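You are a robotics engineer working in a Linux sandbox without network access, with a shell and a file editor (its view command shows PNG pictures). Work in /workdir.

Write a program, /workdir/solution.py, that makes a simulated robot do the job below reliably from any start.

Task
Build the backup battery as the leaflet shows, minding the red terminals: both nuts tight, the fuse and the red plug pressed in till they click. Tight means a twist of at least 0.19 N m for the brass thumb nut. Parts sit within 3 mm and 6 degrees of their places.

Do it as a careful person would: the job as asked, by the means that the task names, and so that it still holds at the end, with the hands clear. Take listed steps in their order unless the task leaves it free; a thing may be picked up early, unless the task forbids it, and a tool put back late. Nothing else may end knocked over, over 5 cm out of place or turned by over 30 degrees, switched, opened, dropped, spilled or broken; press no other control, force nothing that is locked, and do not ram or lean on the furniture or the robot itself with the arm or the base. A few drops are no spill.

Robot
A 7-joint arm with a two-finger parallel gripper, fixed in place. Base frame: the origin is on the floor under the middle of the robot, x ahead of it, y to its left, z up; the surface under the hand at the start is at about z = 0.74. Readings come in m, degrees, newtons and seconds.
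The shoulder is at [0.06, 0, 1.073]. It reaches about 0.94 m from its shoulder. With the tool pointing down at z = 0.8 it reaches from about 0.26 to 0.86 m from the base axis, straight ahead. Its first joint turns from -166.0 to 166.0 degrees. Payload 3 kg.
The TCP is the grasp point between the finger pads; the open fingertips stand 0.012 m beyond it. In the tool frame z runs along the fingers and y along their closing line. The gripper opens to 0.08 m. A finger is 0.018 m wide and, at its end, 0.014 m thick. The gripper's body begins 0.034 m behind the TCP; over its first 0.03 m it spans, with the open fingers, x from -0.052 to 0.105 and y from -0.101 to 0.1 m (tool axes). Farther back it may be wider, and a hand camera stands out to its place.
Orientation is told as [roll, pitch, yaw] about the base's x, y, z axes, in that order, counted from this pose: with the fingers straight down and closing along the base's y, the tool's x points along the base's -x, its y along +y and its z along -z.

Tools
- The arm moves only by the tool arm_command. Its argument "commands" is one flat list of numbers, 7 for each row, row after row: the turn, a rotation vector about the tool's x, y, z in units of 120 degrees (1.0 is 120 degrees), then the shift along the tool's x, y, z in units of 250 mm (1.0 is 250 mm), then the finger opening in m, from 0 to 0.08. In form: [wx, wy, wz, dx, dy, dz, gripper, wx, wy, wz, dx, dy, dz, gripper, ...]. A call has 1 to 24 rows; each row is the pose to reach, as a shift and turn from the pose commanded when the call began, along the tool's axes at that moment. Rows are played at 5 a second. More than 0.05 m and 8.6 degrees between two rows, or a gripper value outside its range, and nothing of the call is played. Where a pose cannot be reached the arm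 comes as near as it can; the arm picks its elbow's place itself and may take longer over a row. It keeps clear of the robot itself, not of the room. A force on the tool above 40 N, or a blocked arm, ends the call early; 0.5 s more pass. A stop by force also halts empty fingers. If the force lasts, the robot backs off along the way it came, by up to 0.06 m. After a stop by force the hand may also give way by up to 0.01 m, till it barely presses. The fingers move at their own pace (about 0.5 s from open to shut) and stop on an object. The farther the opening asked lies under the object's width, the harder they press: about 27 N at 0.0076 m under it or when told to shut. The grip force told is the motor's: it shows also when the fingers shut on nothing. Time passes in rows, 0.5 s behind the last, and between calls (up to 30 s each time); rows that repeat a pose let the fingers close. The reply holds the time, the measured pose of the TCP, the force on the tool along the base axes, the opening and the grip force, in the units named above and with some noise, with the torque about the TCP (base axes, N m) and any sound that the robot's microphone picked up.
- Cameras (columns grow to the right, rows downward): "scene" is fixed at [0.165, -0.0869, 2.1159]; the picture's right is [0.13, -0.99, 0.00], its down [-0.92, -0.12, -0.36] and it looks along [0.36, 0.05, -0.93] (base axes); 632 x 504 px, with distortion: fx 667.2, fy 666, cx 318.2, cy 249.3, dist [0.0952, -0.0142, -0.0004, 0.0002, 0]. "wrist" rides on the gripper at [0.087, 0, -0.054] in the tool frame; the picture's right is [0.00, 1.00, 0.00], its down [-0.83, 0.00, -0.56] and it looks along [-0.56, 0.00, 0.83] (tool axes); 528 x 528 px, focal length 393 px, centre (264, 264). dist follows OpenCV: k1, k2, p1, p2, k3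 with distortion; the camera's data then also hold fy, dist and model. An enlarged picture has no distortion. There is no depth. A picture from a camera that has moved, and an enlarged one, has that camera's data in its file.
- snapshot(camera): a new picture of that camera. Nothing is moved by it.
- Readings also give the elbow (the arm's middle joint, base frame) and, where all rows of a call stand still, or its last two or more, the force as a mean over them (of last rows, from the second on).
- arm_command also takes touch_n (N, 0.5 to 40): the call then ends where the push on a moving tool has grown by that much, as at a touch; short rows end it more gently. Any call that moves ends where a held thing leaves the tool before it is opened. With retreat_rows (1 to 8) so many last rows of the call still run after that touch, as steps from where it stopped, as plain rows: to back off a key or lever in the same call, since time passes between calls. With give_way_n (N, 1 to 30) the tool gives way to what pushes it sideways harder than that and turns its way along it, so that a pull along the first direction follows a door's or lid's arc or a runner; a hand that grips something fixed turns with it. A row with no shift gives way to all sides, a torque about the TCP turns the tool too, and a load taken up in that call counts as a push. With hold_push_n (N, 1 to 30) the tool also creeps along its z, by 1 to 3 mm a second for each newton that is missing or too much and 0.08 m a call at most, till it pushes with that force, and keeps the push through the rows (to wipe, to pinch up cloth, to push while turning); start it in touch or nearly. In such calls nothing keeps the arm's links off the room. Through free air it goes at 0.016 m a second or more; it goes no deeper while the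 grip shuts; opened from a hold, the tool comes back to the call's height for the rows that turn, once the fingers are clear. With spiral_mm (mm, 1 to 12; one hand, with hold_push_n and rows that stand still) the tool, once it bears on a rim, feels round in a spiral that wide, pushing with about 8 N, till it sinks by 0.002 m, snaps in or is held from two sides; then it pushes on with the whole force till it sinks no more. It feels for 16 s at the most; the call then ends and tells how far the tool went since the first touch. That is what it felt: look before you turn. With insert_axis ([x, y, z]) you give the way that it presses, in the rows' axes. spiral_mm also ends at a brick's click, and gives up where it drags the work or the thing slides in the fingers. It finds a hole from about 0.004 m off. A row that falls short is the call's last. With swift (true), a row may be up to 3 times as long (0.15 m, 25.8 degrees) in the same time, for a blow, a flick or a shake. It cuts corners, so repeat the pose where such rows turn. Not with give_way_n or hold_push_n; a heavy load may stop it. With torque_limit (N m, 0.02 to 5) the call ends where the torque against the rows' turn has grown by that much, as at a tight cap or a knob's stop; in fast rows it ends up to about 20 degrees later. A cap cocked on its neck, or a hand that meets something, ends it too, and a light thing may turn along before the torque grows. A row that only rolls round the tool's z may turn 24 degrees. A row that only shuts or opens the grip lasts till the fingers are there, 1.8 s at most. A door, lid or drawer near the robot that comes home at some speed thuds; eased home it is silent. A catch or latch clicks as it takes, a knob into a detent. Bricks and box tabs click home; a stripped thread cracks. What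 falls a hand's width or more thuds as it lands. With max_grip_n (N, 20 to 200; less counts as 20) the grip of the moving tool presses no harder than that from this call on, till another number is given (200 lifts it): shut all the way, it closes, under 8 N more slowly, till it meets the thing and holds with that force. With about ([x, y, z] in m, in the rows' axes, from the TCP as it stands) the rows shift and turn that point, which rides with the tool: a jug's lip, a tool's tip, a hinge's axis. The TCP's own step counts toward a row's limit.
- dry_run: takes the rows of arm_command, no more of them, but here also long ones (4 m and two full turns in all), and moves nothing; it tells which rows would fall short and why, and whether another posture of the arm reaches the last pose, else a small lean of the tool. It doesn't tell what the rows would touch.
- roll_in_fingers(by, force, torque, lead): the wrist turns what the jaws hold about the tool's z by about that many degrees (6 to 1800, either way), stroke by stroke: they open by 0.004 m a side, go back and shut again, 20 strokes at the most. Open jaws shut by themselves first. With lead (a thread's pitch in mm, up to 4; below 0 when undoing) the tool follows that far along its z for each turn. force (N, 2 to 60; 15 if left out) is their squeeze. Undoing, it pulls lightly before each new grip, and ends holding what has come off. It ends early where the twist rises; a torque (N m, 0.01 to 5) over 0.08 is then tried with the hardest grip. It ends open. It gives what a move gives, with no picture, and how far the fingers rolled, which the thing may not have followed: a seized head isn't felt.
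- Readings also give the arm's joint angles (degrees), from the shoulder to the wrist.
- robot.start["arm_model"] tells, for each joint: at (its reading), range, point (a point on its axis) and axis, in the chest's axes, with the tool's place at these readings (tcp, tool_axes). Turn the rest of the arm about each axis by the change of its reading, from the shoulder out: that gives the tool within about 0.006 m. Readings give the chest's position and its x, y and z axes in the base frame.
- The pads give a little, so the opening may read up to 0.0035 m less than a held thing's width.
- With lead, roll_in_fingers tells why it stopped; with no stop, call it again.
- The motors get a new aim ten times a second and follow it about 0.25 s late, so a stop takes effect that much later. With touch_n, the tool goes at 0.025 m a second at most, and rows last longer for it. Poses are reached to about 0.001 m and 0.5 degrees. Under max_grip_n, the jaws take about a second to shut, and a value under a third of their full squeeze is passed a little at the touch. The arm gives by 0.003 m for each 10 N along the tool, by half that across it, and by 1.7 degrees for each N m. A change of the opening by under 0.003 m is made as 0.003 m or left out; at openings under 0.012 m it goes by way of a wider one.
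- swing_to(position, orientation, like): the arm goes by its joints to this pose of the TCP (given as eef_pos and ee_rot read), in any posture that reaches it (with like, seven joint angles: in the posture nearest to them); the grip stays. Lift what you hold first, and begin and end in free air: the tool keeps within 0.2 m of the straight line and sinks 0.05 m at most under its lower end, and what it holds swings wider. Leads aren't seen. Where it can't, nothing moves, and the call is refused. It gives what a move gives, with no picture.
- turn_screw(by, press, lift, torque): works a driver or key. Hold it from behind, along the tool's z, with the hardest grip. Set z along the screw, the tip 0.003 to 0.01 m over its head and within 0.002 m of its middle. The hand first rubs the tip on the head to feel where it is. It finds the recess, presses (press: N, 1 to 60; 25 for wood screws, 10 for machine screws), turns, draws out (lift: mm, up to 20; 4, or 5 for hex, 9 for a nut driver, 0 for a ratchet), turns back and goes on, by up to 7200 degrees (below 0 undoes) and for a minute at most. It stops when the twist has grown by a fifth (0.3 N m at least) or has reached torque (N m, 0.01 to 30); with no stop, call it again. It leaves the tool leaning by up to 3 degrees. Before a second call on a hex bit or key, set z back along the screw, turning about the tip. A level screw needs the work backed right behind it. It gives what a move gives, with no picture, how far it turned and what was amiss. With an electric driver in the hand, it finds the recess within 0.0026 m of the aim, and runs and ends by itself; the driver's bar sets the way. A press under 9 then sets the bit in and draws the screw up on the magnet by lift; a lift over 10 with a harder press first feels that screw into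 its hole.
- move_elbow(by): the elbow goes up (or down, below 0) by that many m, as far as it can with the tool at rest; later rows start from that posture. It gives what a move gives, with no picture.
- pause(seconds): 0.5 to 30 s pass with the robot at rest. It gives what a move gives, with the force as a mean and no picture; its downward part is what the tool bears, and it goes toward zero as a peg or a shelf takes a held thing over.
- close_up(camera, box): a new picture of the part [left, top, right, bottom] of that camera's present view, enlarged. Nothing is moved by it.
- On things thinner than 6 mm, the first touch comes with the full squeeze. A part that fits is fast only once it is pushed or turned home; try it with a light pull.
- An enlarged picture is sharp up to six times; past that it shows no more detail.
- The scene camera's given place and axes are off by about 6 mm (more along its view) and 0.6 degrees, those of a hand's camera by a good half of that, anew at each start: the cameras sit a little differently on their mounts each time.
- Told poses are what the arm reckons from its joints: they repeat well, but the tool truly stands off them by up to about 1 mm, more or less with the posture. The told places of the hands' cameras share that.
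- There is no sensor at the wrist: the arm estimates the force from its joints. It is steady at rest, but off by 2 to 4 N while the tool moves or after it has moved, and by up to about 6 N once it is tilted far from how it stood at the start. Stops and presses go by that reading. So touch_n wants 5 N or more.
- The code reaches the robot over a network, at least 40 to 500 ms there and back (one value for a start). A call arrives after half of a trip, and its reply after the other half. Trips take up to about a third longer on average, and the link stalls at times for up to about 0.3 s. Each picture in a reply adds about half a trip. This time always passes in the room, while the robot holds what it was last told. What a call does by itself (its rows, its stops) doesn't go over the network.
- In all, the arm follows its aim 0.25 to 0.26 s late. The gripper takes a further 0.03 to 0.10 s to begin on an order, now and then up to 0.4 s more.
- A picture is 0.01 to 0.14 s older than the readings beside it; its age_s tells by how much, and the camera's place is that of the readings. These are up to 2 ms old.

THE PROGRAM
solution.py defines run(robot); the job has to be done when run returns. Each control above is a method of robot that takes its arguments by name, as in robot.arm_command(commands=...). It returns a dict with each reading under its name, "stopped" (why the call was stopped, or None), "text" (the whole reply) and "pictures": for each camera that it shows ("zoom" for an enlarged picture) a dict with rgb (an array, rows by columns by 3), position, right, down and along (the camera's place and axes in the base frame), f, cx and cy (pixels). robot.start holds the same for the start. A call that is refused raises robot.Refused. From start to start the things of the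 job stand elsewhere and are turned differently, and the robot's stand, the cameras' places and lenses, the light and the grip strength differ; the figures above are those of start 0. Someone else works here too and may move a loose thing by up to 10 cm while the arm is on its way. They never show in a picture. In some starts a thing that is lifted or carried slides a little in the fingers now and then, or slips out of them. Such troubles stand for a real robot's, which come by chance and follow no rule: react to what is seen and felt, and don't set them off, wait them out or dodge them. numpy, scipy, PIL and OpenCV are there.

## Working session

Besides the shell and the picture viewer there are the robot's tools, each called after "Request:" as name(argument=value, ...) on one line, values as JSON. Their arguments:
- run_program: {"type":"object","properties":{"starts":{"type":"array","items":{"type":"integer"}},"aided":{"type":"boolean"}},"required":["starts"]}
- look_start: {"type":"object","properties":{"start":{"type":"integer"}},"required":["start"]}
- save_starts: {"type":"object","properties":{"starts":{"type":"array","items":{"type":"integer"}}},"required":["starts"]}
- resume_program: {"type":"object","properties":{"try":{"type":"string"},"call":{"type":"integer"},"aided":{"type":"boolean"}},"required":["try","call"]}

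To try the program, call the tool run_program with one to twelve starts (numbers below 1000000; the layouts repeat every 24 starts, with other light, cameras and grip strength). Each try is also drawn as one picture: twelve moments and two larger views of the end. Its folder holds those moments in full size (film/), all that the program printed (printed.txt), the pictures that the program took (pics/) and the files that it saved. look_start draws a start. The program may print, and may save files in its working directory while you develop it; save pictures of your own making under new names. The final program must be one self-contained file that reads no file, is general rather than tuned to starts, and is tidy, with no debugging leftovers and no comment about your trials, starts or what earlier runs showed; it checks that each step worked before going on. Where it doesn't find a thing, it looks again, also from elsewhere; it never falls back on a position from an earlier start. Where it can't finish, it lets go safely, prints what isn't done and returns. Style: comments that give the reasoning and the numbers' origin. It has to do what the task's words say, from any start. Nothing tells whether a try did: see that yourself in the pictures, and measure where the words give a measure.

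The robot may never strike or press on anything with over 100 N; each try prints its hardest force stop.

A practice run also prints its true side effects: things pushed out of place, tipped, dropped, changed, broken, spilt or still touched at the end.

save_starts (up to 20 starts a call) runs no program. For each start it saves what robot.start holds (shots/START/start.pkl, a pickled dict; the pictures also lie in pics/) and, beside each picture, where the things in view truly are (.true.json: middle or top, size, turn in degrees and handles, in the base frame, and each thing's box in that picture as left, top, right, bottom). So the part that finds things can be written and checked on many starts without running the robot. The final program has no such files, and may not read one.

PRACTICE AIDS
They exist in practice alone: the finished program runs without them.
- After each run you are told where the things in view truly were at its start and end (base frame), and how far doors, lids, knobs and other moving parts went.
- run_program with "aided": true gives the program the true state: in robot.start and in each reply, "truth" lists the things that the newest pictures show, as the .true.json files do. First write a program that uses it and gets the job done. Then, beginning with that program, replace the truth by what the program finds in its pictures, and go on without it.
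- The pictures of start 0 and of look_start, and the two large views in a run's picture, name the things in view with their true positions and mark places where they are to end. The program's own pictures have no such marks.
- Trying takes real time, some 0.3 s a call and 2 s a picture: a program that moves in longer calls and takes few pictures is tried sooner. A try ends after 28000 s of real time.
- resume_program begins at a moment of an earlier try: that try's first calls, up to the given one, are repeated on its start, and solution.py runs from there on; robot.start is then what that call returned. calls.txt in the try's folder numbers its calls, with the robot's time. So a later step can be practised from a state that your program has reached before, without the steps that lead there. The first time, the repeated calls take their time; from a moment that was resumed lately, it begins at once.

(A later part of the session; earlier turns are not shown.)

```bash
cd /workdir && ls runs/043_start62 && wc -l runs/043_start62/log.txt && head -c 9000 runs/043_start62/log.txt
```

```text
calls.txt
cp_0.pkl
cp_1.pkl
cp_2.pkl
cp_3.pkl
film
film.png
log.txt
pics
printed.txt
solution.py
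v0050_insp.jpg
v0060_load.jpg
v0065_bat.jpg
v0068_bat.jpg
v0084_bat.jpg
v0084_ver.jpg
v0090_insp.jpg
v0100_load.jpg
v0104_bat.jpg
v0104_load.jpg
v0107_bat.jpg
v0117_bat.jpg
v0117_ver.jpg
v0123_insp.jpg
v0133_load.jpg
v0136_lost.jpg
v0145_found.jpg
v0150_insp.jpg
v0160_load.jpg
v0164_load.jpg
v0175_insp.jpg
v0185_load.jpg
v0189_bat.jpg
v0189_load.jpg
v0192_bat.jpg
v0204_bat.jpg
v0204_ver.jpg
v0210_insp.jpg
v0220_load.jpg
v0237_insp.jpg
v0247_load.jpg
v0251_lost.jpg
166 runs/043_start62/log.txt
[  45   69.8] mount [-0.06 -0.57  2.14]mm [ 0.04  0.11 -0.07]deg grip 0.0
[  45   69.8]     leaflet [0.47 0.93 0.86] yaw   -49 tilt   30 lift -29.5
[  45   69.8]     frame   [0.38 0.44 0.82] yaw  -132 tilt    0 lift -0.0
[  45   69.8]     cell    [0.4  0.75 0.79] yaw   -40 tilt    0 lift -0.0
[  45   69.8]     cell    [0.19 0.69 0.79] yaw   104 tilt    0 lift  0.0
[  45   69.8]     cell    [0.43 0.61 0.79] yaw   -17 tilt    0 lift -0.0
[  45   69.8]     cell    [0.2  0.49 0.79] yaw   -58 tilt    0 lift -0.0
[  45   69.8]     divider [0.26 0.58 0.8 ] yaw   -55 tilt    0 lift  6.0
[  45   69.8]     divider [0.28 0.55 0.8 ] yaw   -55 tilt    0 lift  6.0
[  45   69.8]     divider [0.3  0.52 0.8 ] yaw   -55 tilt    0 lift  6.0
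[  45   69.8]     rack    [0.28 0.55 0.76] yaw   -55 tilt    0 lift -0.0
[  45   69.8]     lid     [0.77 0.41 0.77] yaw    26 tilt   25 lift -1.0
[  45   69.8]     fuse    [0.65 0.53 0.74] yaw    50 tilt   90 lift -0.0
[  45   69.8]     plug    [0.55 0.21 0.75] yaw  -164 tilt  108 lift -0.0
[  45   69.8]     link    [0.6  0.35 0.77] yaw   132 tilt    1 lift 14.6
[  45   69.8]     link    [0.59 0.58 0.75] yaw   177 tilt    0 lift -0.0
[  45   69.8]     link    [0.25 0.47 0.75] yaw    38 tilt    0 lift -0.0
[  45   69.8]     stand   [0.71 0.4  0.76] yaw   -38 tilt    0 lift -0.0
[  45   69.8]     rail    [0.52 0.37 0.75] yaw    45 tilt    0 lift -0.0
[  45   69.8]     holder  [0.62 0.32 0.75] yaw   -42 tilt    0 lift -0.0
[  45   69.8]     nut     [0.52 0.27 0.75] yaw   -62 tilt    0 lift -0.0
[  45   69.8]     nut     [0.76 0.21 0.75] yaw   -75 tilt    0 lift -0.0
[  45   69.8] checkpoint 0 real 148
[  45   69.8] plan cell 1 at [0.19 0.69 0.79] w 56.0 tcp [ 1.79  0.   81.52] lean 18>18 seat cost 0.2 2.1s
[  50  108.8]   inspect [0.7  0.45] [ 0.29  0.07 -0.  ]mm [-0.    0.    0.04]deg lift -0.0 tilt 0
[  60  124.6]   load 0.55 [ 0.36 -0.32  0.11]mm [-0.07 -0.32 -0.07]deg g 0.0562 27.3
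[  65  133.8]   load 0.46 [-0.77  1.28 -0.27]mm [ 0.1   0.17 -0.06]deg g 0.0562 27.7
[  65  133.8]   battery 0.52 [ 0.43 -0.09  0.11]mm [-0.03  0.1   0.07]deg
[  68  142.3]   load 0.39 [0.3  0.32 0.  ]mm [ 0.02 -0.18  0.1 ]deg g 0.0562 28.2
[  68  142.3]   battery 0.57 [ 0.19  0.22 -0.76]mm [ 0.03 -0.17  0.01]deg
[  84  162.9]   battery 0.53 [-0.11 -0.1   0.42]mm [-0.02  0.01 -0.03]deg
[  84  162.9]   sits [ 1.39 -0.12  0.56]mm [-0.01 -1.06 -0.11]deg
[  84  162.9] VERIFY cell 1 True 0.57 0.68
[  84  162.9] checkpoint 1 real 238
[  84  162.9] plan cell 3 at [0.2  0.5  0.79] w 56.0 tcp [-0.61  0.   81.77] lean 6>6 seat cost 0.2 0.8s
[  90  173.8]   inspect [0.54 0.43] [-0.03 -0.6  -0.  ]mm [-0.    0.    0.18]deg lift -0.0 tilt 0
[ 100  189.9]   load 0.59 [-2.14 -0.14 -0.43]mm [-0.19  0.45 -0.05]deg g 0.0558 27.9
[ 104  196.1]   load 0.71 [ 0.12 -0.13  0.4 ]mm [-0.02 -0.18 -0.03]deg g 0.0558 27.7
[ 104  196.1]   battery 0.46 [-0.41 -0.13  0.33]mm [0.02 0.03 0.02]deg
[ 107  203.3]   load 0.74 [ 0.21 -0.05  0.07]mm [ 0.04 -0.1  -0.05]deg g 0.0558 27.7
[ 107  203.3]   battery 0.61 [-0.11 -0.43 -0.57]mm [ 0.1  -0.11 -0.11]deg
[ 117  216.6]   battery 0.55 [-0.02 -0.02  0.36]mm [-0.02  0.09  0.14]deg
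[ 117  216.6]   sits [-0.27  0.5   1.23]mm [ 0.14  0.44 -0.08]deg
[ 117  216.6] VERIFY cell 3 True 0.62 0.82
[ 117  216.6] checkpoint 2 real 296
[ 117  216.6] plan cell 2 at [0.4  0.75 0.79] w 27.0 tcp [-0.   -0.29 78.78] lean 6>6 table [0.07 0.53 0.74] tilt 0>0 cost 1.0 5.4s
[ 123  231.7]   inspect [0.68 0.47] [ 0.08 -0.23 -0.  ]mm [-0.    0.   -0.71]deg lift -0.0 tilt 0
[ 133  248.0]   load 0.52 [ 0.56 -1.09 -0.55]mm [-0.35  0.24 -0.05]deg g 0.027 28.4
[ 135  250.5]    ! swing_to the held thing left the tool; the commanded pose is now the measured one F [0.3, 1.9, -0.6] g 0.0 thud ['heard: thud']
[ 136  255.2]   recover cell [0.2  0.69 0.79] shows (np.float64(0.0), np.float64(0.0))
[ 145  267.9]   found [0.26 0.86 0.75] [0.93 0.72] lift -1.0 tilt 91
[ 145  267.9] PRINT cell 2: the cell slipped out of the fingers
[ 145  267.9] plan cell 2 at [0.43 0.61 0.79] w 27.0 tcp [ 0.   0.  78.8] lean 0>0 table [0.07 0.53 0.74] tilt 0>0 cost 1.0 3.7s
[ 150  280.2]   inspect [0.5  0.46] [ 0.1  -0.03 -0.  ]mm [-0.    0.   -0.71]deg lift -0.0 tilt 0
[ 160  296.1]   load 0.55 [ 0.63 -0.33  0.56]mm [-0.48  0.32 -0.1 ]deg g 0.027 27.7
[ 164  302.4]   load 0.61 [ 0.13 -1.1   0.66]mm [-0.11 -0.04  0.17]deg g 0.027 28.2
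[ 170  312.7] plan cell 2 at [0.07 0.53 0.79] w 56.0 tcp [-0.61  0.   81.77] lean 6>6 seat cost 0.2 0.5s
[ 175  319.6]   inspect [0.65 0.47] [-0.26  0.33 -0.92]mm [-0.01 -0.18  0.02]deg lift -0.0 tilt 0
[ 185  334.8]   load 0.58 [-0.3  -0.19 -0.16]mm [ 0.03  0.14 -0.05]deg g 0.0558 27.9
[ 189  341.8]   load 0.54 [-0.76 -0.69 -3.68]mm [-0.01  0.28  0.07]deg g 0.0558 28.2
[ 189  341.8]   battery 0.33 [0.77 0.69 0.16]mm [-0.07  0.04 -0.16]deg
[ 192  349.3]   load 0.49 [ 0.07 -0.18  0.08]mm [-0.08 -0.13  0.16]deg g 0.0558 28.2
[ 192  349.3]   battery 0.49 [-0.48  0.12 -0.43]mm [0.01 0.06 0.14]deg
[ 204  364.8]   battery 0.50 [ 0.01 -0.07 -0.57]mm [-0.04  0.06 -0.04]deg
[ 204  364.8]   sits [-2.22 -0.07  1.44]mm [-0.08  1.5  -0.17]deg
[ 204  364.8] VERIFY cell 2 True 0.51 0.49
[ 204  364.8] checkpoint 3 real 447
[ 204  364.8] plan cell 4 at [0.26 0.86 0.75] w 56.0 tcp [-6.54  0.   49.11] lean 41>42 table [0.02 0.53 0.75] tilt 90>90 cost 0.8 7.4s
[ 210  379.1]   inspect [0.86 0.55] [ 2.29  0.21 -0.73]mm [ 0.57 -2.48 -0.28]deg lift -1.0 tilt 89
[ 220  395.1]   load 0.63 [ 0.53 -0.56  0.06]mm [ 0.16  1.16 -0.12]deg g 0.0562 28.3
[ 225  402.3]   load 0.68 [1.05 0.14 0.66]mm [-0.12  0.07  0.03]deg g 0.0562 28.4
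[ 231  413.1] plan cell 4 at [0.07 0.53 0.75] w 56.0 tcp [-7.12  0.   81.17] lean 36>54 table [0.07 0.53 0.74] tilt 0>0 cost 0.5 5.6s
[ 237  425.9]   inspect [0.95 0.76] [0.51 0.45 1.27]mm [-0.01  0.32  0.09]deg lift -1.0 tilt 90
[ 247  440.7]   load 0.77 [-0.52  1.17  0.09]mm [ 0.42 -0.24 -0.25]deg g 0.0562 27.6
[ 248  443.2]    REFUSED swing_to it found no way there; nothing moved {'position': [0.07829269967136304, 0.5231797900241505, 0.9511136208157493], 'orientation': [-0.7098244260576504, -53.75839602766003, 135.82555921688285], 'like': [77.03166606068183, 2.9087481418942, 3.2848516902852825, 141.13188406916387, 92.5967101154991, 41.02859626768648, -133.86736120888338]} [ 74.6  18.6   1.2 123.4  42.7  56.7  45.4] [0.11 0.53 0.89]
[ 250  449.3]    ! arm_command stopped in row 2: the held thing left the tool; the commanded pose is now the measured one F [4.2, 1.2, -0.1] g 0.0 thud ['heard: thud']
[ 251  450.7]    ! arm_command None F [4.0, 1.0, 0.3] g 0.0598 thud, thud ['heard: thud, thud']
[ 251  452.6]   recover cell [0.07 0.53 0.79] shows (np.float64(0.0), np.float64(0.0))
[ 302  536.5] PRINT cell 4: a cell is nowhere to be seen
[ 302  536.5] plan cell 4 NONE 0.0s
[ 302  536.5] RECONSIDER [] [array([0.45, 0.95, 0.86])]
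[ 344  606.2]   now [('leaflet', array([0.46, 0.94, 0.86]))] 20
[ 344  606.2] plan cell 4 NONE 0.0s
[ 344  606.2] RECONSIDER [] [array([0.46, 0.94, 0.86])]
[ 386  676.6]   now [('leaflet', array([0.45, 0.95, 0.86]))] 20
[ 386  676.6] plan cell 4 NONE 0.0s
[ 386  676.6] RECONSIDER [] [array([0.45, 0.95, 0.86])]
[ 428  748.6]   now [('leaflet', array([0.45, 0.95, 0.86]))] 20
[ 428  748.6] plan cell 4 NONE 0.0s
[ 428  748.6] RECONSIDER [] [array([0.45, 0.95, 0.86])]
[ 470  820.1]   now [('leaflet', array([0.46, 0.94, 0.86]))] 20
[ 470  820.1] plan cell 4 NONE 0.0s
[ 470  820.1] RECONSIDER [] [array([0.46, 0.94, 0.86])]
[ 512  889.3]   now [('leaflet', array([0.45, 0.95, 0.86]))] 20
[ 512  889.3] plan cell 4 NONE 0.0s
[ 512  889.3] RECONSIDER [] [array([0.45, 0.95, 0.86])]
[ 554  959.6]   now [('leaflet', array([0.46, 0.94, 0.86]))] 20
[ 554  959.6] plan cell 4 NONE 0.0s
[ 554  959.6] RECONSIDER [] [array([0.46, 0.94, 0.86])]
[ 596 1030.2]   now [('leaflet', array([0.45, 0.95, 0.86]))] 20
[ 596 1030.2] plan cell 4 NONE 0.0s
[ 596 1030.2] RECONSIDER [] [array([0.45, 0.95, 0.86])]
[ 638 1106.6]   now [('leaflet', array([0.46, 0.94, 0.86]))] 20
[ 638 1106.6] plan cell 4 NONE 0.0s
[ 638 1106.6] RECONSIDER [] [array([0.46, 0.94, 0.86])]
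[ 680 1178.3]   now [('leaflet', array([0.46, 0.94, 0.86]))] 20
[ 680 1178.3] plan cell 4 NONE 0.0s
[ 680 1178.3] RECONSIDER [] [array([0.46, 0.94, 0.86])]
[ 722 1248.8]   now [('leaflet', array([0.45, 0.95, 0.86]))] 20
[ 722 1248.8] plan cell 4 NONE 0.0s
[ 722 1248.8] RECONSIDER [] [array([0.45, 0.95, 0.86])]
[ 764 1317.8]   now [('leaflet', array([0.45, 0.95, 0.86]))] 20
[ 764 1317.8] plan cell 4 NONE 0.0s
[ 764 1317.8] RECONSIDER [] [array([0.45, 0.95, 0.86])]
[ 806 1389.5]   now [('leaflet', array([0.46, 0.95, 0.86]))] 20
[ 806 1389.5] plan cell 4 NONE 0.0s
[ 806 1389.5] RECONSIDER [] [array([0.46, 0.95, 0.86])]
[ 848 1459.2]   now [('leaflet', array([0.45, 0.95, 0.86]))] 20
[ 848 1459.2] plan cell 4 NONE 0.0s
[ 848 1459.2] RECONSIDER [] [array([0.45, 0.95, 0.86])]
[ 890 1533.6]   now [('leaflet', array([0.46, 0.95, 0.86]))] 20
[ 890 1533.6] plan cell 4 NONE 0.0s
[ 890 1533.6] RECONSIDER [] [array([0.46
```

```bash
cd /workdir && cat src/h_bench.py
```

```text
# ---------------------------------------------------------------- what stands where

class Bench:
    """The things on the table, kept up to date from the hand camera, and the ways between them."""

    def __init__(self, arm):
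        self.arm, self.optics, self.rng = arm, Optics(), np.random.default_rng(0)
        self.things = []  # all but the held one
        self.built = []  # those of them that make up the battery so far, the frame first
        self.held = self.in_hand = None
        self.width = 0.0  # of the held part between the pads
        self.load_edges = 1.0  # the share of its edges that were last found
        self.trusted = []  # things that seemed gone since the last grip, but were found in their places
        self.mishaps = []  # the tool poses that were aimed at when something went amiss
        pictures = arm.robot.start["pictures"]
        self.lens = View(pictures["wrist"], self.optics)
        self.camera = inv(arm.T) @ self.lens.told
        # The fixed camera is aimed at the work, so it tells in which direction to look.
        eye, along = (np.array(pictures["scene"][key], float) for key in ("position", "along"))
        self.ahead = pose(rz(heading(eye + along * (TABLE - eye[2]) / along[2])))
        self.places = apply(self.ahead, np.stack(np.meshgrid(
            np.arange(0.15, 1.1, 0.007), np.arange(-0.7, 0.7, 0.007), [TABLE], indexing="ij"), -1)[:, :, 0])
        self.margin = None  # how far inside the table's edge the places lie

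    def named(self, name):
        return [thing for thing in self.things if thing.name == name]

    def loose(self, *names):
        return [thing for thing in self.things if thing.name in names and thing not in self.built]

    def obstacles(self, *ignored):
        return [TABLE_TOP] + [thing for thing in self.things if thing not in ignored]

    def place_of(self, point):
        """The index of the place under the point."""
        distances = np.linalg.norm(self.places - point, axis=2)
        return np.unravel_index(distances.argmin(), distances.shape)

    def distance_to(self, thing):
        """From each of the places to the thing's footprint."""
        sides = ConvexHull(thing.corners[:, :2]).equations
        return (self.places[..., :2] @ sides[:, :2].T + sides[:, 2]).max(-1)

    def load(self):
        return self.held.at(self.arm.T @ self.in_hand)

    def carried(self):
        return hand(self.arm.opening) + ([self.held.at(self.in_hand)] if self.held else [])

    def arm_room(self, postures):
        """For each posture, the least gap that the wrist and the forearm leave."""
        _, points, axes = self.arm.kin.forward(postures)
        y, gaps = axes[:, 5], []
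        for link, z in ((WRIST, axes[:, 6]), (FOREARM, axes[:, 4])):
            poses = pose(np.stack([np.cross(y, z), y, z], -1), points[:, 5])
            gaps.append(clearance(poses, [Thing("arm", link, np.eye(4))], self.obstacles()))
        return np.minimum(*gaps)

    # ---- getting about

    def loft(self, T, q, floor):
        """The way up from T till nothing hangs lower than floor over the table: straight up as far as
        the arm reaches, then drawn in toward the robot. Returns two poses and the last one's posture."""
        rise = max(0, TABLE + floor - min(apply(T, thing.corners)[:, 2].min() for thing in self.carried()))
        straight = pose(p=np.linspace(rise, 0, 12)[:, None] * UP) @ T
        drawn = pose(p=rise * UP - np.arange(0, 0.3, 0.02)[:, None] * unit(T[:3, 3] * (1, 1, 0))) @ T
        first = straight[self.arm.kin.solve(straight, q)[1].argmax()]
        postures, reached = self.arm.kin.solve(drawn, q, relax=0.2)
        return first, drawn[reached.argmax()], postures[reached.argmax()]

    def clear_between(self, *poses):
        poses = np.array(poses)
        return clearance(poses[:-1], self.carried(), self.obstacles(), np.diff(poses[:, :3, 3], axis=0)).min() > 0

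    def travel(self, T, q):
        """Up, across by the joints, and down to T: as low as leaves 25 mm of room all the way."""
        arm = self.arm
        distance, angle = gap(arm.T, T)
        if distance < 0.06 and angle < 15 and np.abs(arm.q - q).max() < 40 and self.clear_between(arm.T, T):
            return self.go(T)
        for floor, detour in ((0.13, 0), (0.19, 0), (0.25, 0), (0.25, 0.1), (0.3, 0.15)):
            (a0, a1, qa), (b0, b1, qb) = self.loft(arm.T, arm.q, floor), self.loft(T, q, floor)
            stops = [(b1, qb)]
            if detour:
                half = arm.kin.forward((qa + qb) / 2)[0][0]
                half[:3, 3] = unit(half[:3, 3] * (1, 1, 0)) * (0.62 - detour) + UP * max(a1[2, 3], b1[2, 3])
                postures, reached = arm.kin.solve(half, (qa + qb) / 2)
                stops = [(half, postures[0])] * int(reached[0]) + stops
            corners = [qa] + [posture for _, posture in stops]
            way = np.concatenate([np.linspace(*leg, 30) for leg in itertools.pairwise(corners)])
            gaps = clearance(arm.kin.forward(way)[0], self.carried(), self.obstacles()), self.arm_room(way)
            if np.min(gaps) < 25 * MM or not self.clear_between(b1, b0, T):
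                continue
            if gap(arm.T, a1)[0] > 5 * MM:
                self.go(a0, a1)
            swung = all(arm.swing(*stop) for stop in stops)
            self.check_hold()
            if swung:
                return self.go(b0, T)
        raise Setback("no free way")

    def go(self, *goals):
        done = self.arm.move(*goals)
        self.check_hold()
        if not done:
            raise Setback(f"stopped on the way: {self.arm.state['stopped']}")
        if np.greater(gap(self.arm.T, goals[-1]), (0.01, 5)).any():
            raise Setback("the arm fell short")

    def check_hold(self):
        """Fingers that have closed up have lost their part. It is looked for once it lies still."""
        if self.held and self.arm.opening < max(0.5 * MM, 0.3 * self.width):
            part = self.release()
            part.T = shift(z=-part.lift) @ part.T
            self.arm.set_jaws(0.06)
            self.recover(part)
            raise Setback(f"the {part.name} slipped out of the fingers")

    def hold(self, part, in_hand, width):
        self.things.remove(part)
        self.held, self.in_hand, self.width, self.load_edges = part, in_hand, width, 1.0
        self.trusted, part.views = [], []

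    def release(self):
        """Count the held part among the things on the table again."""
        part, part.T = self.held, self.arm.T @ self.in_hand
        self.things.append(part)
        self.held, self.arm.tip = None, np.zeros(3)
        return part

    # ---- taking pictures

    def look(self, *details, wide=True):
        """A picture from where the hand is, and enlarged ones round each of the sets of points."""
        T, robot, side = self.arm.T, self.arm.robot, self.lens.size[0]
        cover = fingers(T, self.arm.opening) + ([self.load()] if self.held else [])
        pictures = [robot.snapshot(camera="wrist")["pictures"]["wrist"]] if wide else []
        for points in details:
            uv = self.lens.pixels(apply(inv(T @ self.camera @ self.optics.mount), points)).clip(0, side)
            size = np.clip(np.ptp(uv, axis=0).max() * 1.1 + 30, side / 5, side)
            corner = np.clip((uv.min(0) + uv.max(0) - size) / 2, 0, side - size)
            if size < 0.8 * side or not pictures:
                box = np.r_[corner, corner + size].clip(0, side).tolist()
                pictures.append(robot.close_up(camera="wrist", box=box)["pictures"]["zoom"])
        return [View(picture, self.optics, cover) for picture in pictures]

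    def in_sight(self, things, tools, load):
        """For each tool pose, the share of the things' surface that is in the picture and not behind the load."""
        cameras = tools @ self.camera
        points = np.vstack([apply(thing.T, thing.shape.patches[0][::6]) for thing in things])
        rays = points - cameras[:, None, :3, 3]
        seen = self.lens.inside(self.lens.pixels(rays @ cameras[:, :3, :3]))
        i, j = np.nonzero(seen)
        seen[i, j] = load.shape.cast(apply(inv(load.T), cameras[i, :3, 3]), rays[i, j] @ load.T[:3, :3])[0] > 1
        return seen.mean(1)

    def vantage(self, point, distance, views=(), lowest=0.0):
        """Go where the camera has the point in plain sight, from another side than the views had; if need be
        farther off. Where there is no such place within 0.7 m, the hand stays where it is."""
        R = np.array([rz(yaw) @ ry(lean) @ DOWN for yaw in range(0, 360, 20) for lean in (-12, 4, 20)] * 2)
        sight = self.camera[:3, :3] @ unit((0, -0.15, 1))  # above the picture's middle, clear of the fingers
        ranges = np.repeat((distance, distance + 0.07), len(R) // 2)
        eyes = point - R @ sight * ranges[:, None]
        poses = pose(R, eyes - R @ self.camera[:3, 3])
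        q, usable = self.arm.kin.postures(poses)
        usable &= np.minimum(clearance(poses, self.carried(), self.obstacles()), self.arm_room(q)) > 28 * MM
        usable &= poses[:, 2, 3] > TABLE + lowest
        if not usable.any():
            return distance < 0.6 and self.vantage(point, distance + 0.14, views, lowest)
        others = [thing for thing in self.things if np.linalg.norm(thing.middle - point) > 15 * MM]
        cost = np.abs(q - self.arm.q).max(1) / 200 + 10 * ranges + 1000 * ~usable
        for k in np.nonzero(usable)[0]:
            cost[k] += 4 * hidden(point + 12 * MM * DIRECTIONS[:100:8], eyes[k], others).mean()
            cost[k] -= min([angle_between(eyes[k] - point, view.eye - point) for view in views] + [50]) / 25
        self.travel(poses[cost.argmin()], q[cost.argmin()])

    def sweep(self, aside=0):
        """Pictures of the whole working area, on two arcs well above the leaflet's top (1 m)."""
        views = []
        for radius, height, lean, order in ((0.5, 1.17, 14, 1), (0.68, 1.14, 8, -1)):
            for azimuth in range(-40, 41, 20)[::order]:
                T = self.ahead @ pose(rz(azimuth + aside)) @ pose(ry(lean) @ DOWN, (radius, 0, height))
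                q, reached = self.arm.kin.postures(T)
                if reached[0]:
                    self.travel(T, q[0])
                    views += self.look()
        return views

    def circle(self, point, count, distance=0.36):
        """Pictures of the point's surroundings from so many sides."""
        views = []
        for _ in range(count):
            self.vantage(point, distance, views, lowest=0.2)
            views += self.look()
        return views

    def scour(self):
        """Pictures of the whole table from new places, and of what the battery hides from those."""
        views = self.sweep(self.rng.uniform(-10, 10)) + self.circle(self.built[0].middle, 4, 0.4)
        self.place_leaflet(views)  # a falling part may have pushed it
        return views

    # ---- finding things

    def paint(self, views, *ignored):
        for view in views:
            view.paint(thing for thing in self.things if thing not in ignored)

    def locate(self, thing, views, lead, rests, guesses=(), spreads=(3, 2, 1.2)):
        """Give the thing the best pose near the lead. Returns how well the colours (-1 to 1) and the
        edges (0 to 1) bear that out. The views have to be painted without it."""
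        def fit(T):
            trial = thing.at(T)
            edges = settle(trial, views, [other for other in self.things if other is not thing], rests, spreads)
            score, area = (a[0] for a in agreement(thing.shape, trial.T[None], views))
            area = max(area, thing.shape.aspect)  # a sliver of the right colour proves little
            body, solid = apply(trial.T, thing.shape.solids[0].corners), self.built + self.named("leaflet")
            if thing.name in FACES and any(other.depth_of(body) > 3 * MM for other in solid):
                score /= 3  # a part's body can't lie that deep in the battery, or in the leaflet that pictures it
            return edges * score, score / area, edges, trial.T

        poses = list(guesses)
        for T in search(thing.shape, views, lead, self.rng, rests):
            if len(poses) < 4 and all(np.greater(gap(nearest_twin(thing.name, T, other), other), (0.02, 40)).any()
                                      for other in poses):
                poses.append(T)
        fits = [fit(T) for T in poses]
        if thing.name == "nut":  # its colours tell little of which way up it is
            fits.append(fit(max(fits, key=lambda result: result[0])[3] @ OVERTURNED))
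        _, colours, edges, thing.T = max(fits, key=lambda result: result[0])
        if orient(thing, views):
            _, colours, edges, thing.T = fit(thing.T)
        return colours, edges

    def seek(self, thing, views, rests):
        """Look for the thing anywhere on the table or on the battery. The views have to be painted."""
        ceiling = (0.4 * self.margin).clip(0, 0.06)  # higher up, the room would show past the table's edge
        if self.built:
            ceiling[self.distance_to(self.built[0]) < 0.01] = 0.2
        if thing.name == "frame" and self.built:  # nobody moves it by more than 10 cm
            ceiling[self.distance_to(self.built[0]) > 0.1] = 0
        heights = np.arange(0.007, ceiling.max(), 0.014)
        grid, finds = self.places[:, :, None] + heights[:, None] * UP, []
        best = list(leads(thing.shape, views, grid, heights < ceiling[..., None]))
        for lead in best[:6] + best[:2] * 4:  # the search goes by chance, so the best leads get more tries
            thing.views = nearest_views(views, lead, 4)
            colours, edges = self.locate(thing, thing.views, lead, rests)
            if colours > 0.2 and edges > 0.25:
                finds.append((colours * edges, thing.T, thing.views))
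                if colours > 0.45 and edges > 0.38:
                    break
        if finds:
            _, thing.T, thing.views = max(finds, key=lambda find: find[0])
            for view in views:
                view.add(thing)
        return bool(finds)

    def gather(self, views, *names):
        for name in names:
            thing = Thing(name, SHAPES[name], np.eye(4))
            if self.seek(thing, views, RESTS[name]):
                self.things.append(thing)

    def place_leaflet(self, views):
        leaflets = self.named("leaflet")
        self.things = (find_leaflet(views) or leaflets) + [thing for thing in self.things if thing not in leaflets]

    def survey(self):
        """Find everything. Large things come first, so that their pixels can't pass for small ones."""
        views = []
        for aside in (0, 10, -10):
            views += self.sweep(aside)
            self.optics.white = white_of(views)
            self.things = find_leaflet(views)
            self.paint(views)
            self.margin = table_margin(views, self.places)
            self.gather(views, "frame")
            self.built = self.named("frame")
            if self.built and self.named("leaflet"):
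                break
        if not self.built:
            raise Setback("the frame is nowhere to be seen")
        views += self.circle(self.built[0].middle, 5, 0.3)
        self.calibrate(self.built, views)
        self.place_leaflet(views)
        self.paint(views)
        self.gather(views, *["cell"] * 4)
        self.calibrate([thing for thing in self.things if thing.T[2, 2] > 0.99], views)
        # The dividers hide each other and their rack, so all four are looked for as one.
        pieces = [Thing("divider", SHAPES["divider"], T) for T in RACK_SLOTS]
        pieces.append(Thing("rack", SHAPES["rack"], np.eye(4)))
        whole = Thing("rack", joined(pieces, np.eye(4)), np.eye(4))
        if self.seek(whole, views, STANDING):
            for piece in pieces:
                piece.T, piece.views = whole.T @ piece.T, list(whole.views)
            self.things += pieces
        self.take_stock(views)

    def take_stock(self, views):
        """Look in the painted views for whatever isn't accounted for."""
        for name, count in STOCK.items():
            self.gather(views, *[name] * (count - len(self.named(name))))

    def reconsider(self, doubtful):
        """Look anew, from near by and all over the table, for these things and for any that are missing."""
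        views = [view for thing in doubtful for view in self.circle(thing.middle, 3)] + self.scour()
        self.things = [thing for thing in self.things if thing not in doubtful]
        self.paint(views)
        self.things += [thing for thing in doubtful if self.seek(thing, views, RESTS[thing.name])]
        self.take_stock(views)

    def calibrate(self, things, views):
        """Fit the camera's mount: only with the right one do the things stand still from all sides."""
        for thing in things:
            thing.T = rested(thing, STANDING)[0]
        adjust(things, views, self.things, (4, 2.5, 1.5, 1, 0.7), ON_TABLE, calibrate=True)
        self.paint(views)
        for thing in things:
            orient(thing, views)

    # ---- keeping up to date

    def shows(self, thing, views):
        """How well the painted views' colours bear the thing out (-1 to 1), and the share of it that they see."""
        score, area = (a[0] for a in agreement(thing.shape, thing.T[None], views, rivals=0))
        return score / (area + 1e-9), area / thing.shape.aspect

    def outlined(self, thing, views):
        """Whether the thing's edges are where they should be; they show even where glare washes its colour out."""
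        others = [other for other in self.things if other is not thing]
        return adjust([thing.at(thing.T)], views, others, (1.5, 1), (1, 1, 1, 1, 1, 1)) > 0.35

    def recover(self, thing):
        """Find a thing that isn't where it was: look round its old place, then everywhere."""
        group = self.built if thing in self.built else [thing]
        if thing.name == "rack":  # the dividers that stand in it go with it
            group += [part for part in self.loose("divider") if gap(part.T, thing.T)[0] < 0.045 and part.T[2, 2] > 0.95]
        whole = thing
        if len(group) > 1 or thing in self.built:
            whole = Thing(group[0].name, joined(group, group[0].T), group[0].T)
        for everywhere in (False, True):
            views = self.scour() if everywhere else self.circle(whole.middle, 3)
            known, self.things = self.things, [other for other in self.things if other not in group]
            self.paint(views)
            found, self.things = self.seek(whole, views, RESTS[whole.name]), known
            if found:
                return move_together(group, whole.T)
        if thing not in self.built:
            self.things.remove(thing)
        raise Setback(f"a {whole.name} is nowhere to be seen")

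    def shift_battery(self, T):
        move_together(self.built, T)

    @contextmanager
    def supposing(self, way):
        """For planning: the battery as if it had been slid along the way."""
        T = self.built[0].T
        self.shift_battery(shift(*way) @ T)
        try:
            yield
        finally:
            self.shift_battery(T)

    def check_around(self, view, *ignored):
        """Someone may have moved things: whatever the view should show and doesn't is looked for."""
        self.paint([view])
        for thing in self.things:
            if thing.name != "leaflet" and thing not in self.built[1:] + self.trusted + list(ignored):
                (colours, seen), old = self.shows(thing, [view]), thing.middle
                if seen > 0.4 and colours < 0 and not self.outlined(thing, [view]):
                    self.trusted.append(thing)
                    self.recover(thing)
                    raise Setback(f"a {thing.name} lies {np.linalg.norm(thing.middle - old):.3f} m from where it was")

    def review(self, point):
        """After a bump: see whether all round the point stands where it is thought to."""
        self.trusted, views = [], self.circle(point, 3)
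        if np.linalg.norm(point - self.built[0].middle) < 0.25 and self.sight_battery(views) < 0.3:
            self.recover(self.built[0])
        for view in views:
            self.check_around(view)

    def inspect(self, part):
        """Fit a loose part closely from where the hand hovers."""
        views, old = self.look(part.corners), part.T
        self.check_around(views[0], part)
        self.paint(views + part.views, part)
        edges = settle(part, views, self.things, RESTS[part.name], (4, 2, 1))
        if edges < 0.5 and self.shows(part, views)[0] < 0.15:
            part.T = old
            self.recover(part)
            raise Setback(f"the {part.name} isn't where it was")
        part.views = views + (part.views[:3] if gap(old, part.T)[0] < 4 * MM else [])
        edges = self.locate(part, part.views, part.middle, RESTS[part.name], [part.T], (2, 1.2, 0.7))[1]
        if edges < 0.33 and part not in self.trusted:
            self.trusted.append(part)
            self.recover(part)
            raise Setback(f"the {part.name} can't be made out from there")
        part.T = nearest_twin(part.name, part.T, old)

    def sight_load(self, views):
        """Fit the held part in the fingers. The pads square it up, but it may slide and swivel on them:
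        unless it shows as well as before and in the same place, it is sought from other poses too."""
        T, load = self.arm.T, views[0].cover[2]

        def fit(start, *coarse):
            trial = load.at(start)
            if coarse:
                adjust([trial], views, self.things, coarse, (1.5, 8, 2, 5, 0.8, 5), T[:3, :3])
            return adjust([trial], views, self.things, (1.5, 0.8, 0.5), (1, 2, 1.5, 1.5, 0.6, 1.5), T[:3, :3]), trial.T

        for view in views:
            view.cover.remove(load)
        self.paint(views)
        edges, found = fit(load.T)
        fits = [fit(found @ OVERTURNED, 3, 2)] if load.name == "nut" else []
        if edges < 0.93 * self.load_edges or gap(found, load.T)[0] > 1.5 * MM:
            fits += [fit(shift(z=-drop * MM) @ load.T) for drop in range(3, 19, 3)] + [fit(load.T, 3, 2)]
            fits += [fit(start, 3, 2) for start in search_held(load, views, T, self.rng)[:3]]
        rivals = [rival for rival in fits if rival[0] > 1.06 * edges]
        edges, found = max(rivals, key=lambda rival: rival[0], default=(edges, found))
        self.load_edges, load.T = edges, found if edges > 0.3 else load.T
        self.in_hand = inv(T) @ load.T
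        self.arm.tip = self.in_hand[:3, 3]
        for view in views:
            view.cover.append(load)

    def sight_holder(self, views):
        """Fit the holder, which only its slots tell end from end. Returns the share of its edges that were found."""
        holder = self.named("holder")[0]
        others = [thing for thing in self.things if thing is not holder]
        ways = [holder.at(rested(holder, STANDING)[0] @ pose(rz(spin))) for spin in (0, 180)]
        edges = [adjust([way], views, others, (3, 1.5, 0.8, 0.5), (0.1, 0.1, 3, 3, 3, 0.5)) for way in ways]
        turned = edges[1] > 1.1 * edges[0]
        holder.T = ways[turned].T
        if turned:
            raise Setback("the holder stands the other way round")
        return edges[0]

    def sight_battery(self, views, closely=()):
        """Fit all that is built as one piece, then the parts with these numbers by themselves. The slack
        in height and tilt takes up the arm's own error in this posture, so that the fit is true as seen
        from the hand. Only where the edges don't bear out a small shift is a larger one tried."""
        frame, flat = self.built[0], rested(self.built[0], STANDING)[0]
        fits = []
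        for spreads, slack in (((1.5, 0.8, 0.5), (0.1, 0.1, 0.4, 1, 1, 0.6)), ((5, 3, 1.5, 0.8, 0.5), ON_TABLE)):
            self.shift_battery(flat)
            fits.append((adjust(self.built, views, self.things, spreads, slack), frame.T))
            if fits[0][0] > 0.42:
                break
        edges, T = fits[-1] if fits[-1][0] > max(1.2 * fits[0][0], 0.35) else fits[0]
        self.shift_battery(T if edges > 0.2 else flat)
        for k in set(closely) - {0}:
            adjust([self.built[k]], views, self.things, (1, 0.6, 0.4), (0.3, 0.3, 0.7, 0.6, 0.6, 0.3))
        return edges

    def sight_stud(self, views, seat):
        """The lid hides the frame and has play on it: so a stud is fitted by itself, and the battery put to suit.
        That holds across the line of sight; along it, a shift can't be told from one in height."""
        before = self.built[0].T @ seat.T
        stud = Thing("stud", STUD, before)
        axes = rz(heading(stud.middle - views[0].eye))
        if adjust([stud], views, self.built[1:], (2.5, 1.5, 0.8, 0.5), (0.01, 0.01, 0.01, 0.4, 2, 1), axes) > 0.3:
            self.shift_battery(shift(*(stud.T - before)[:2, 3]) @ self.built[0].T)
```

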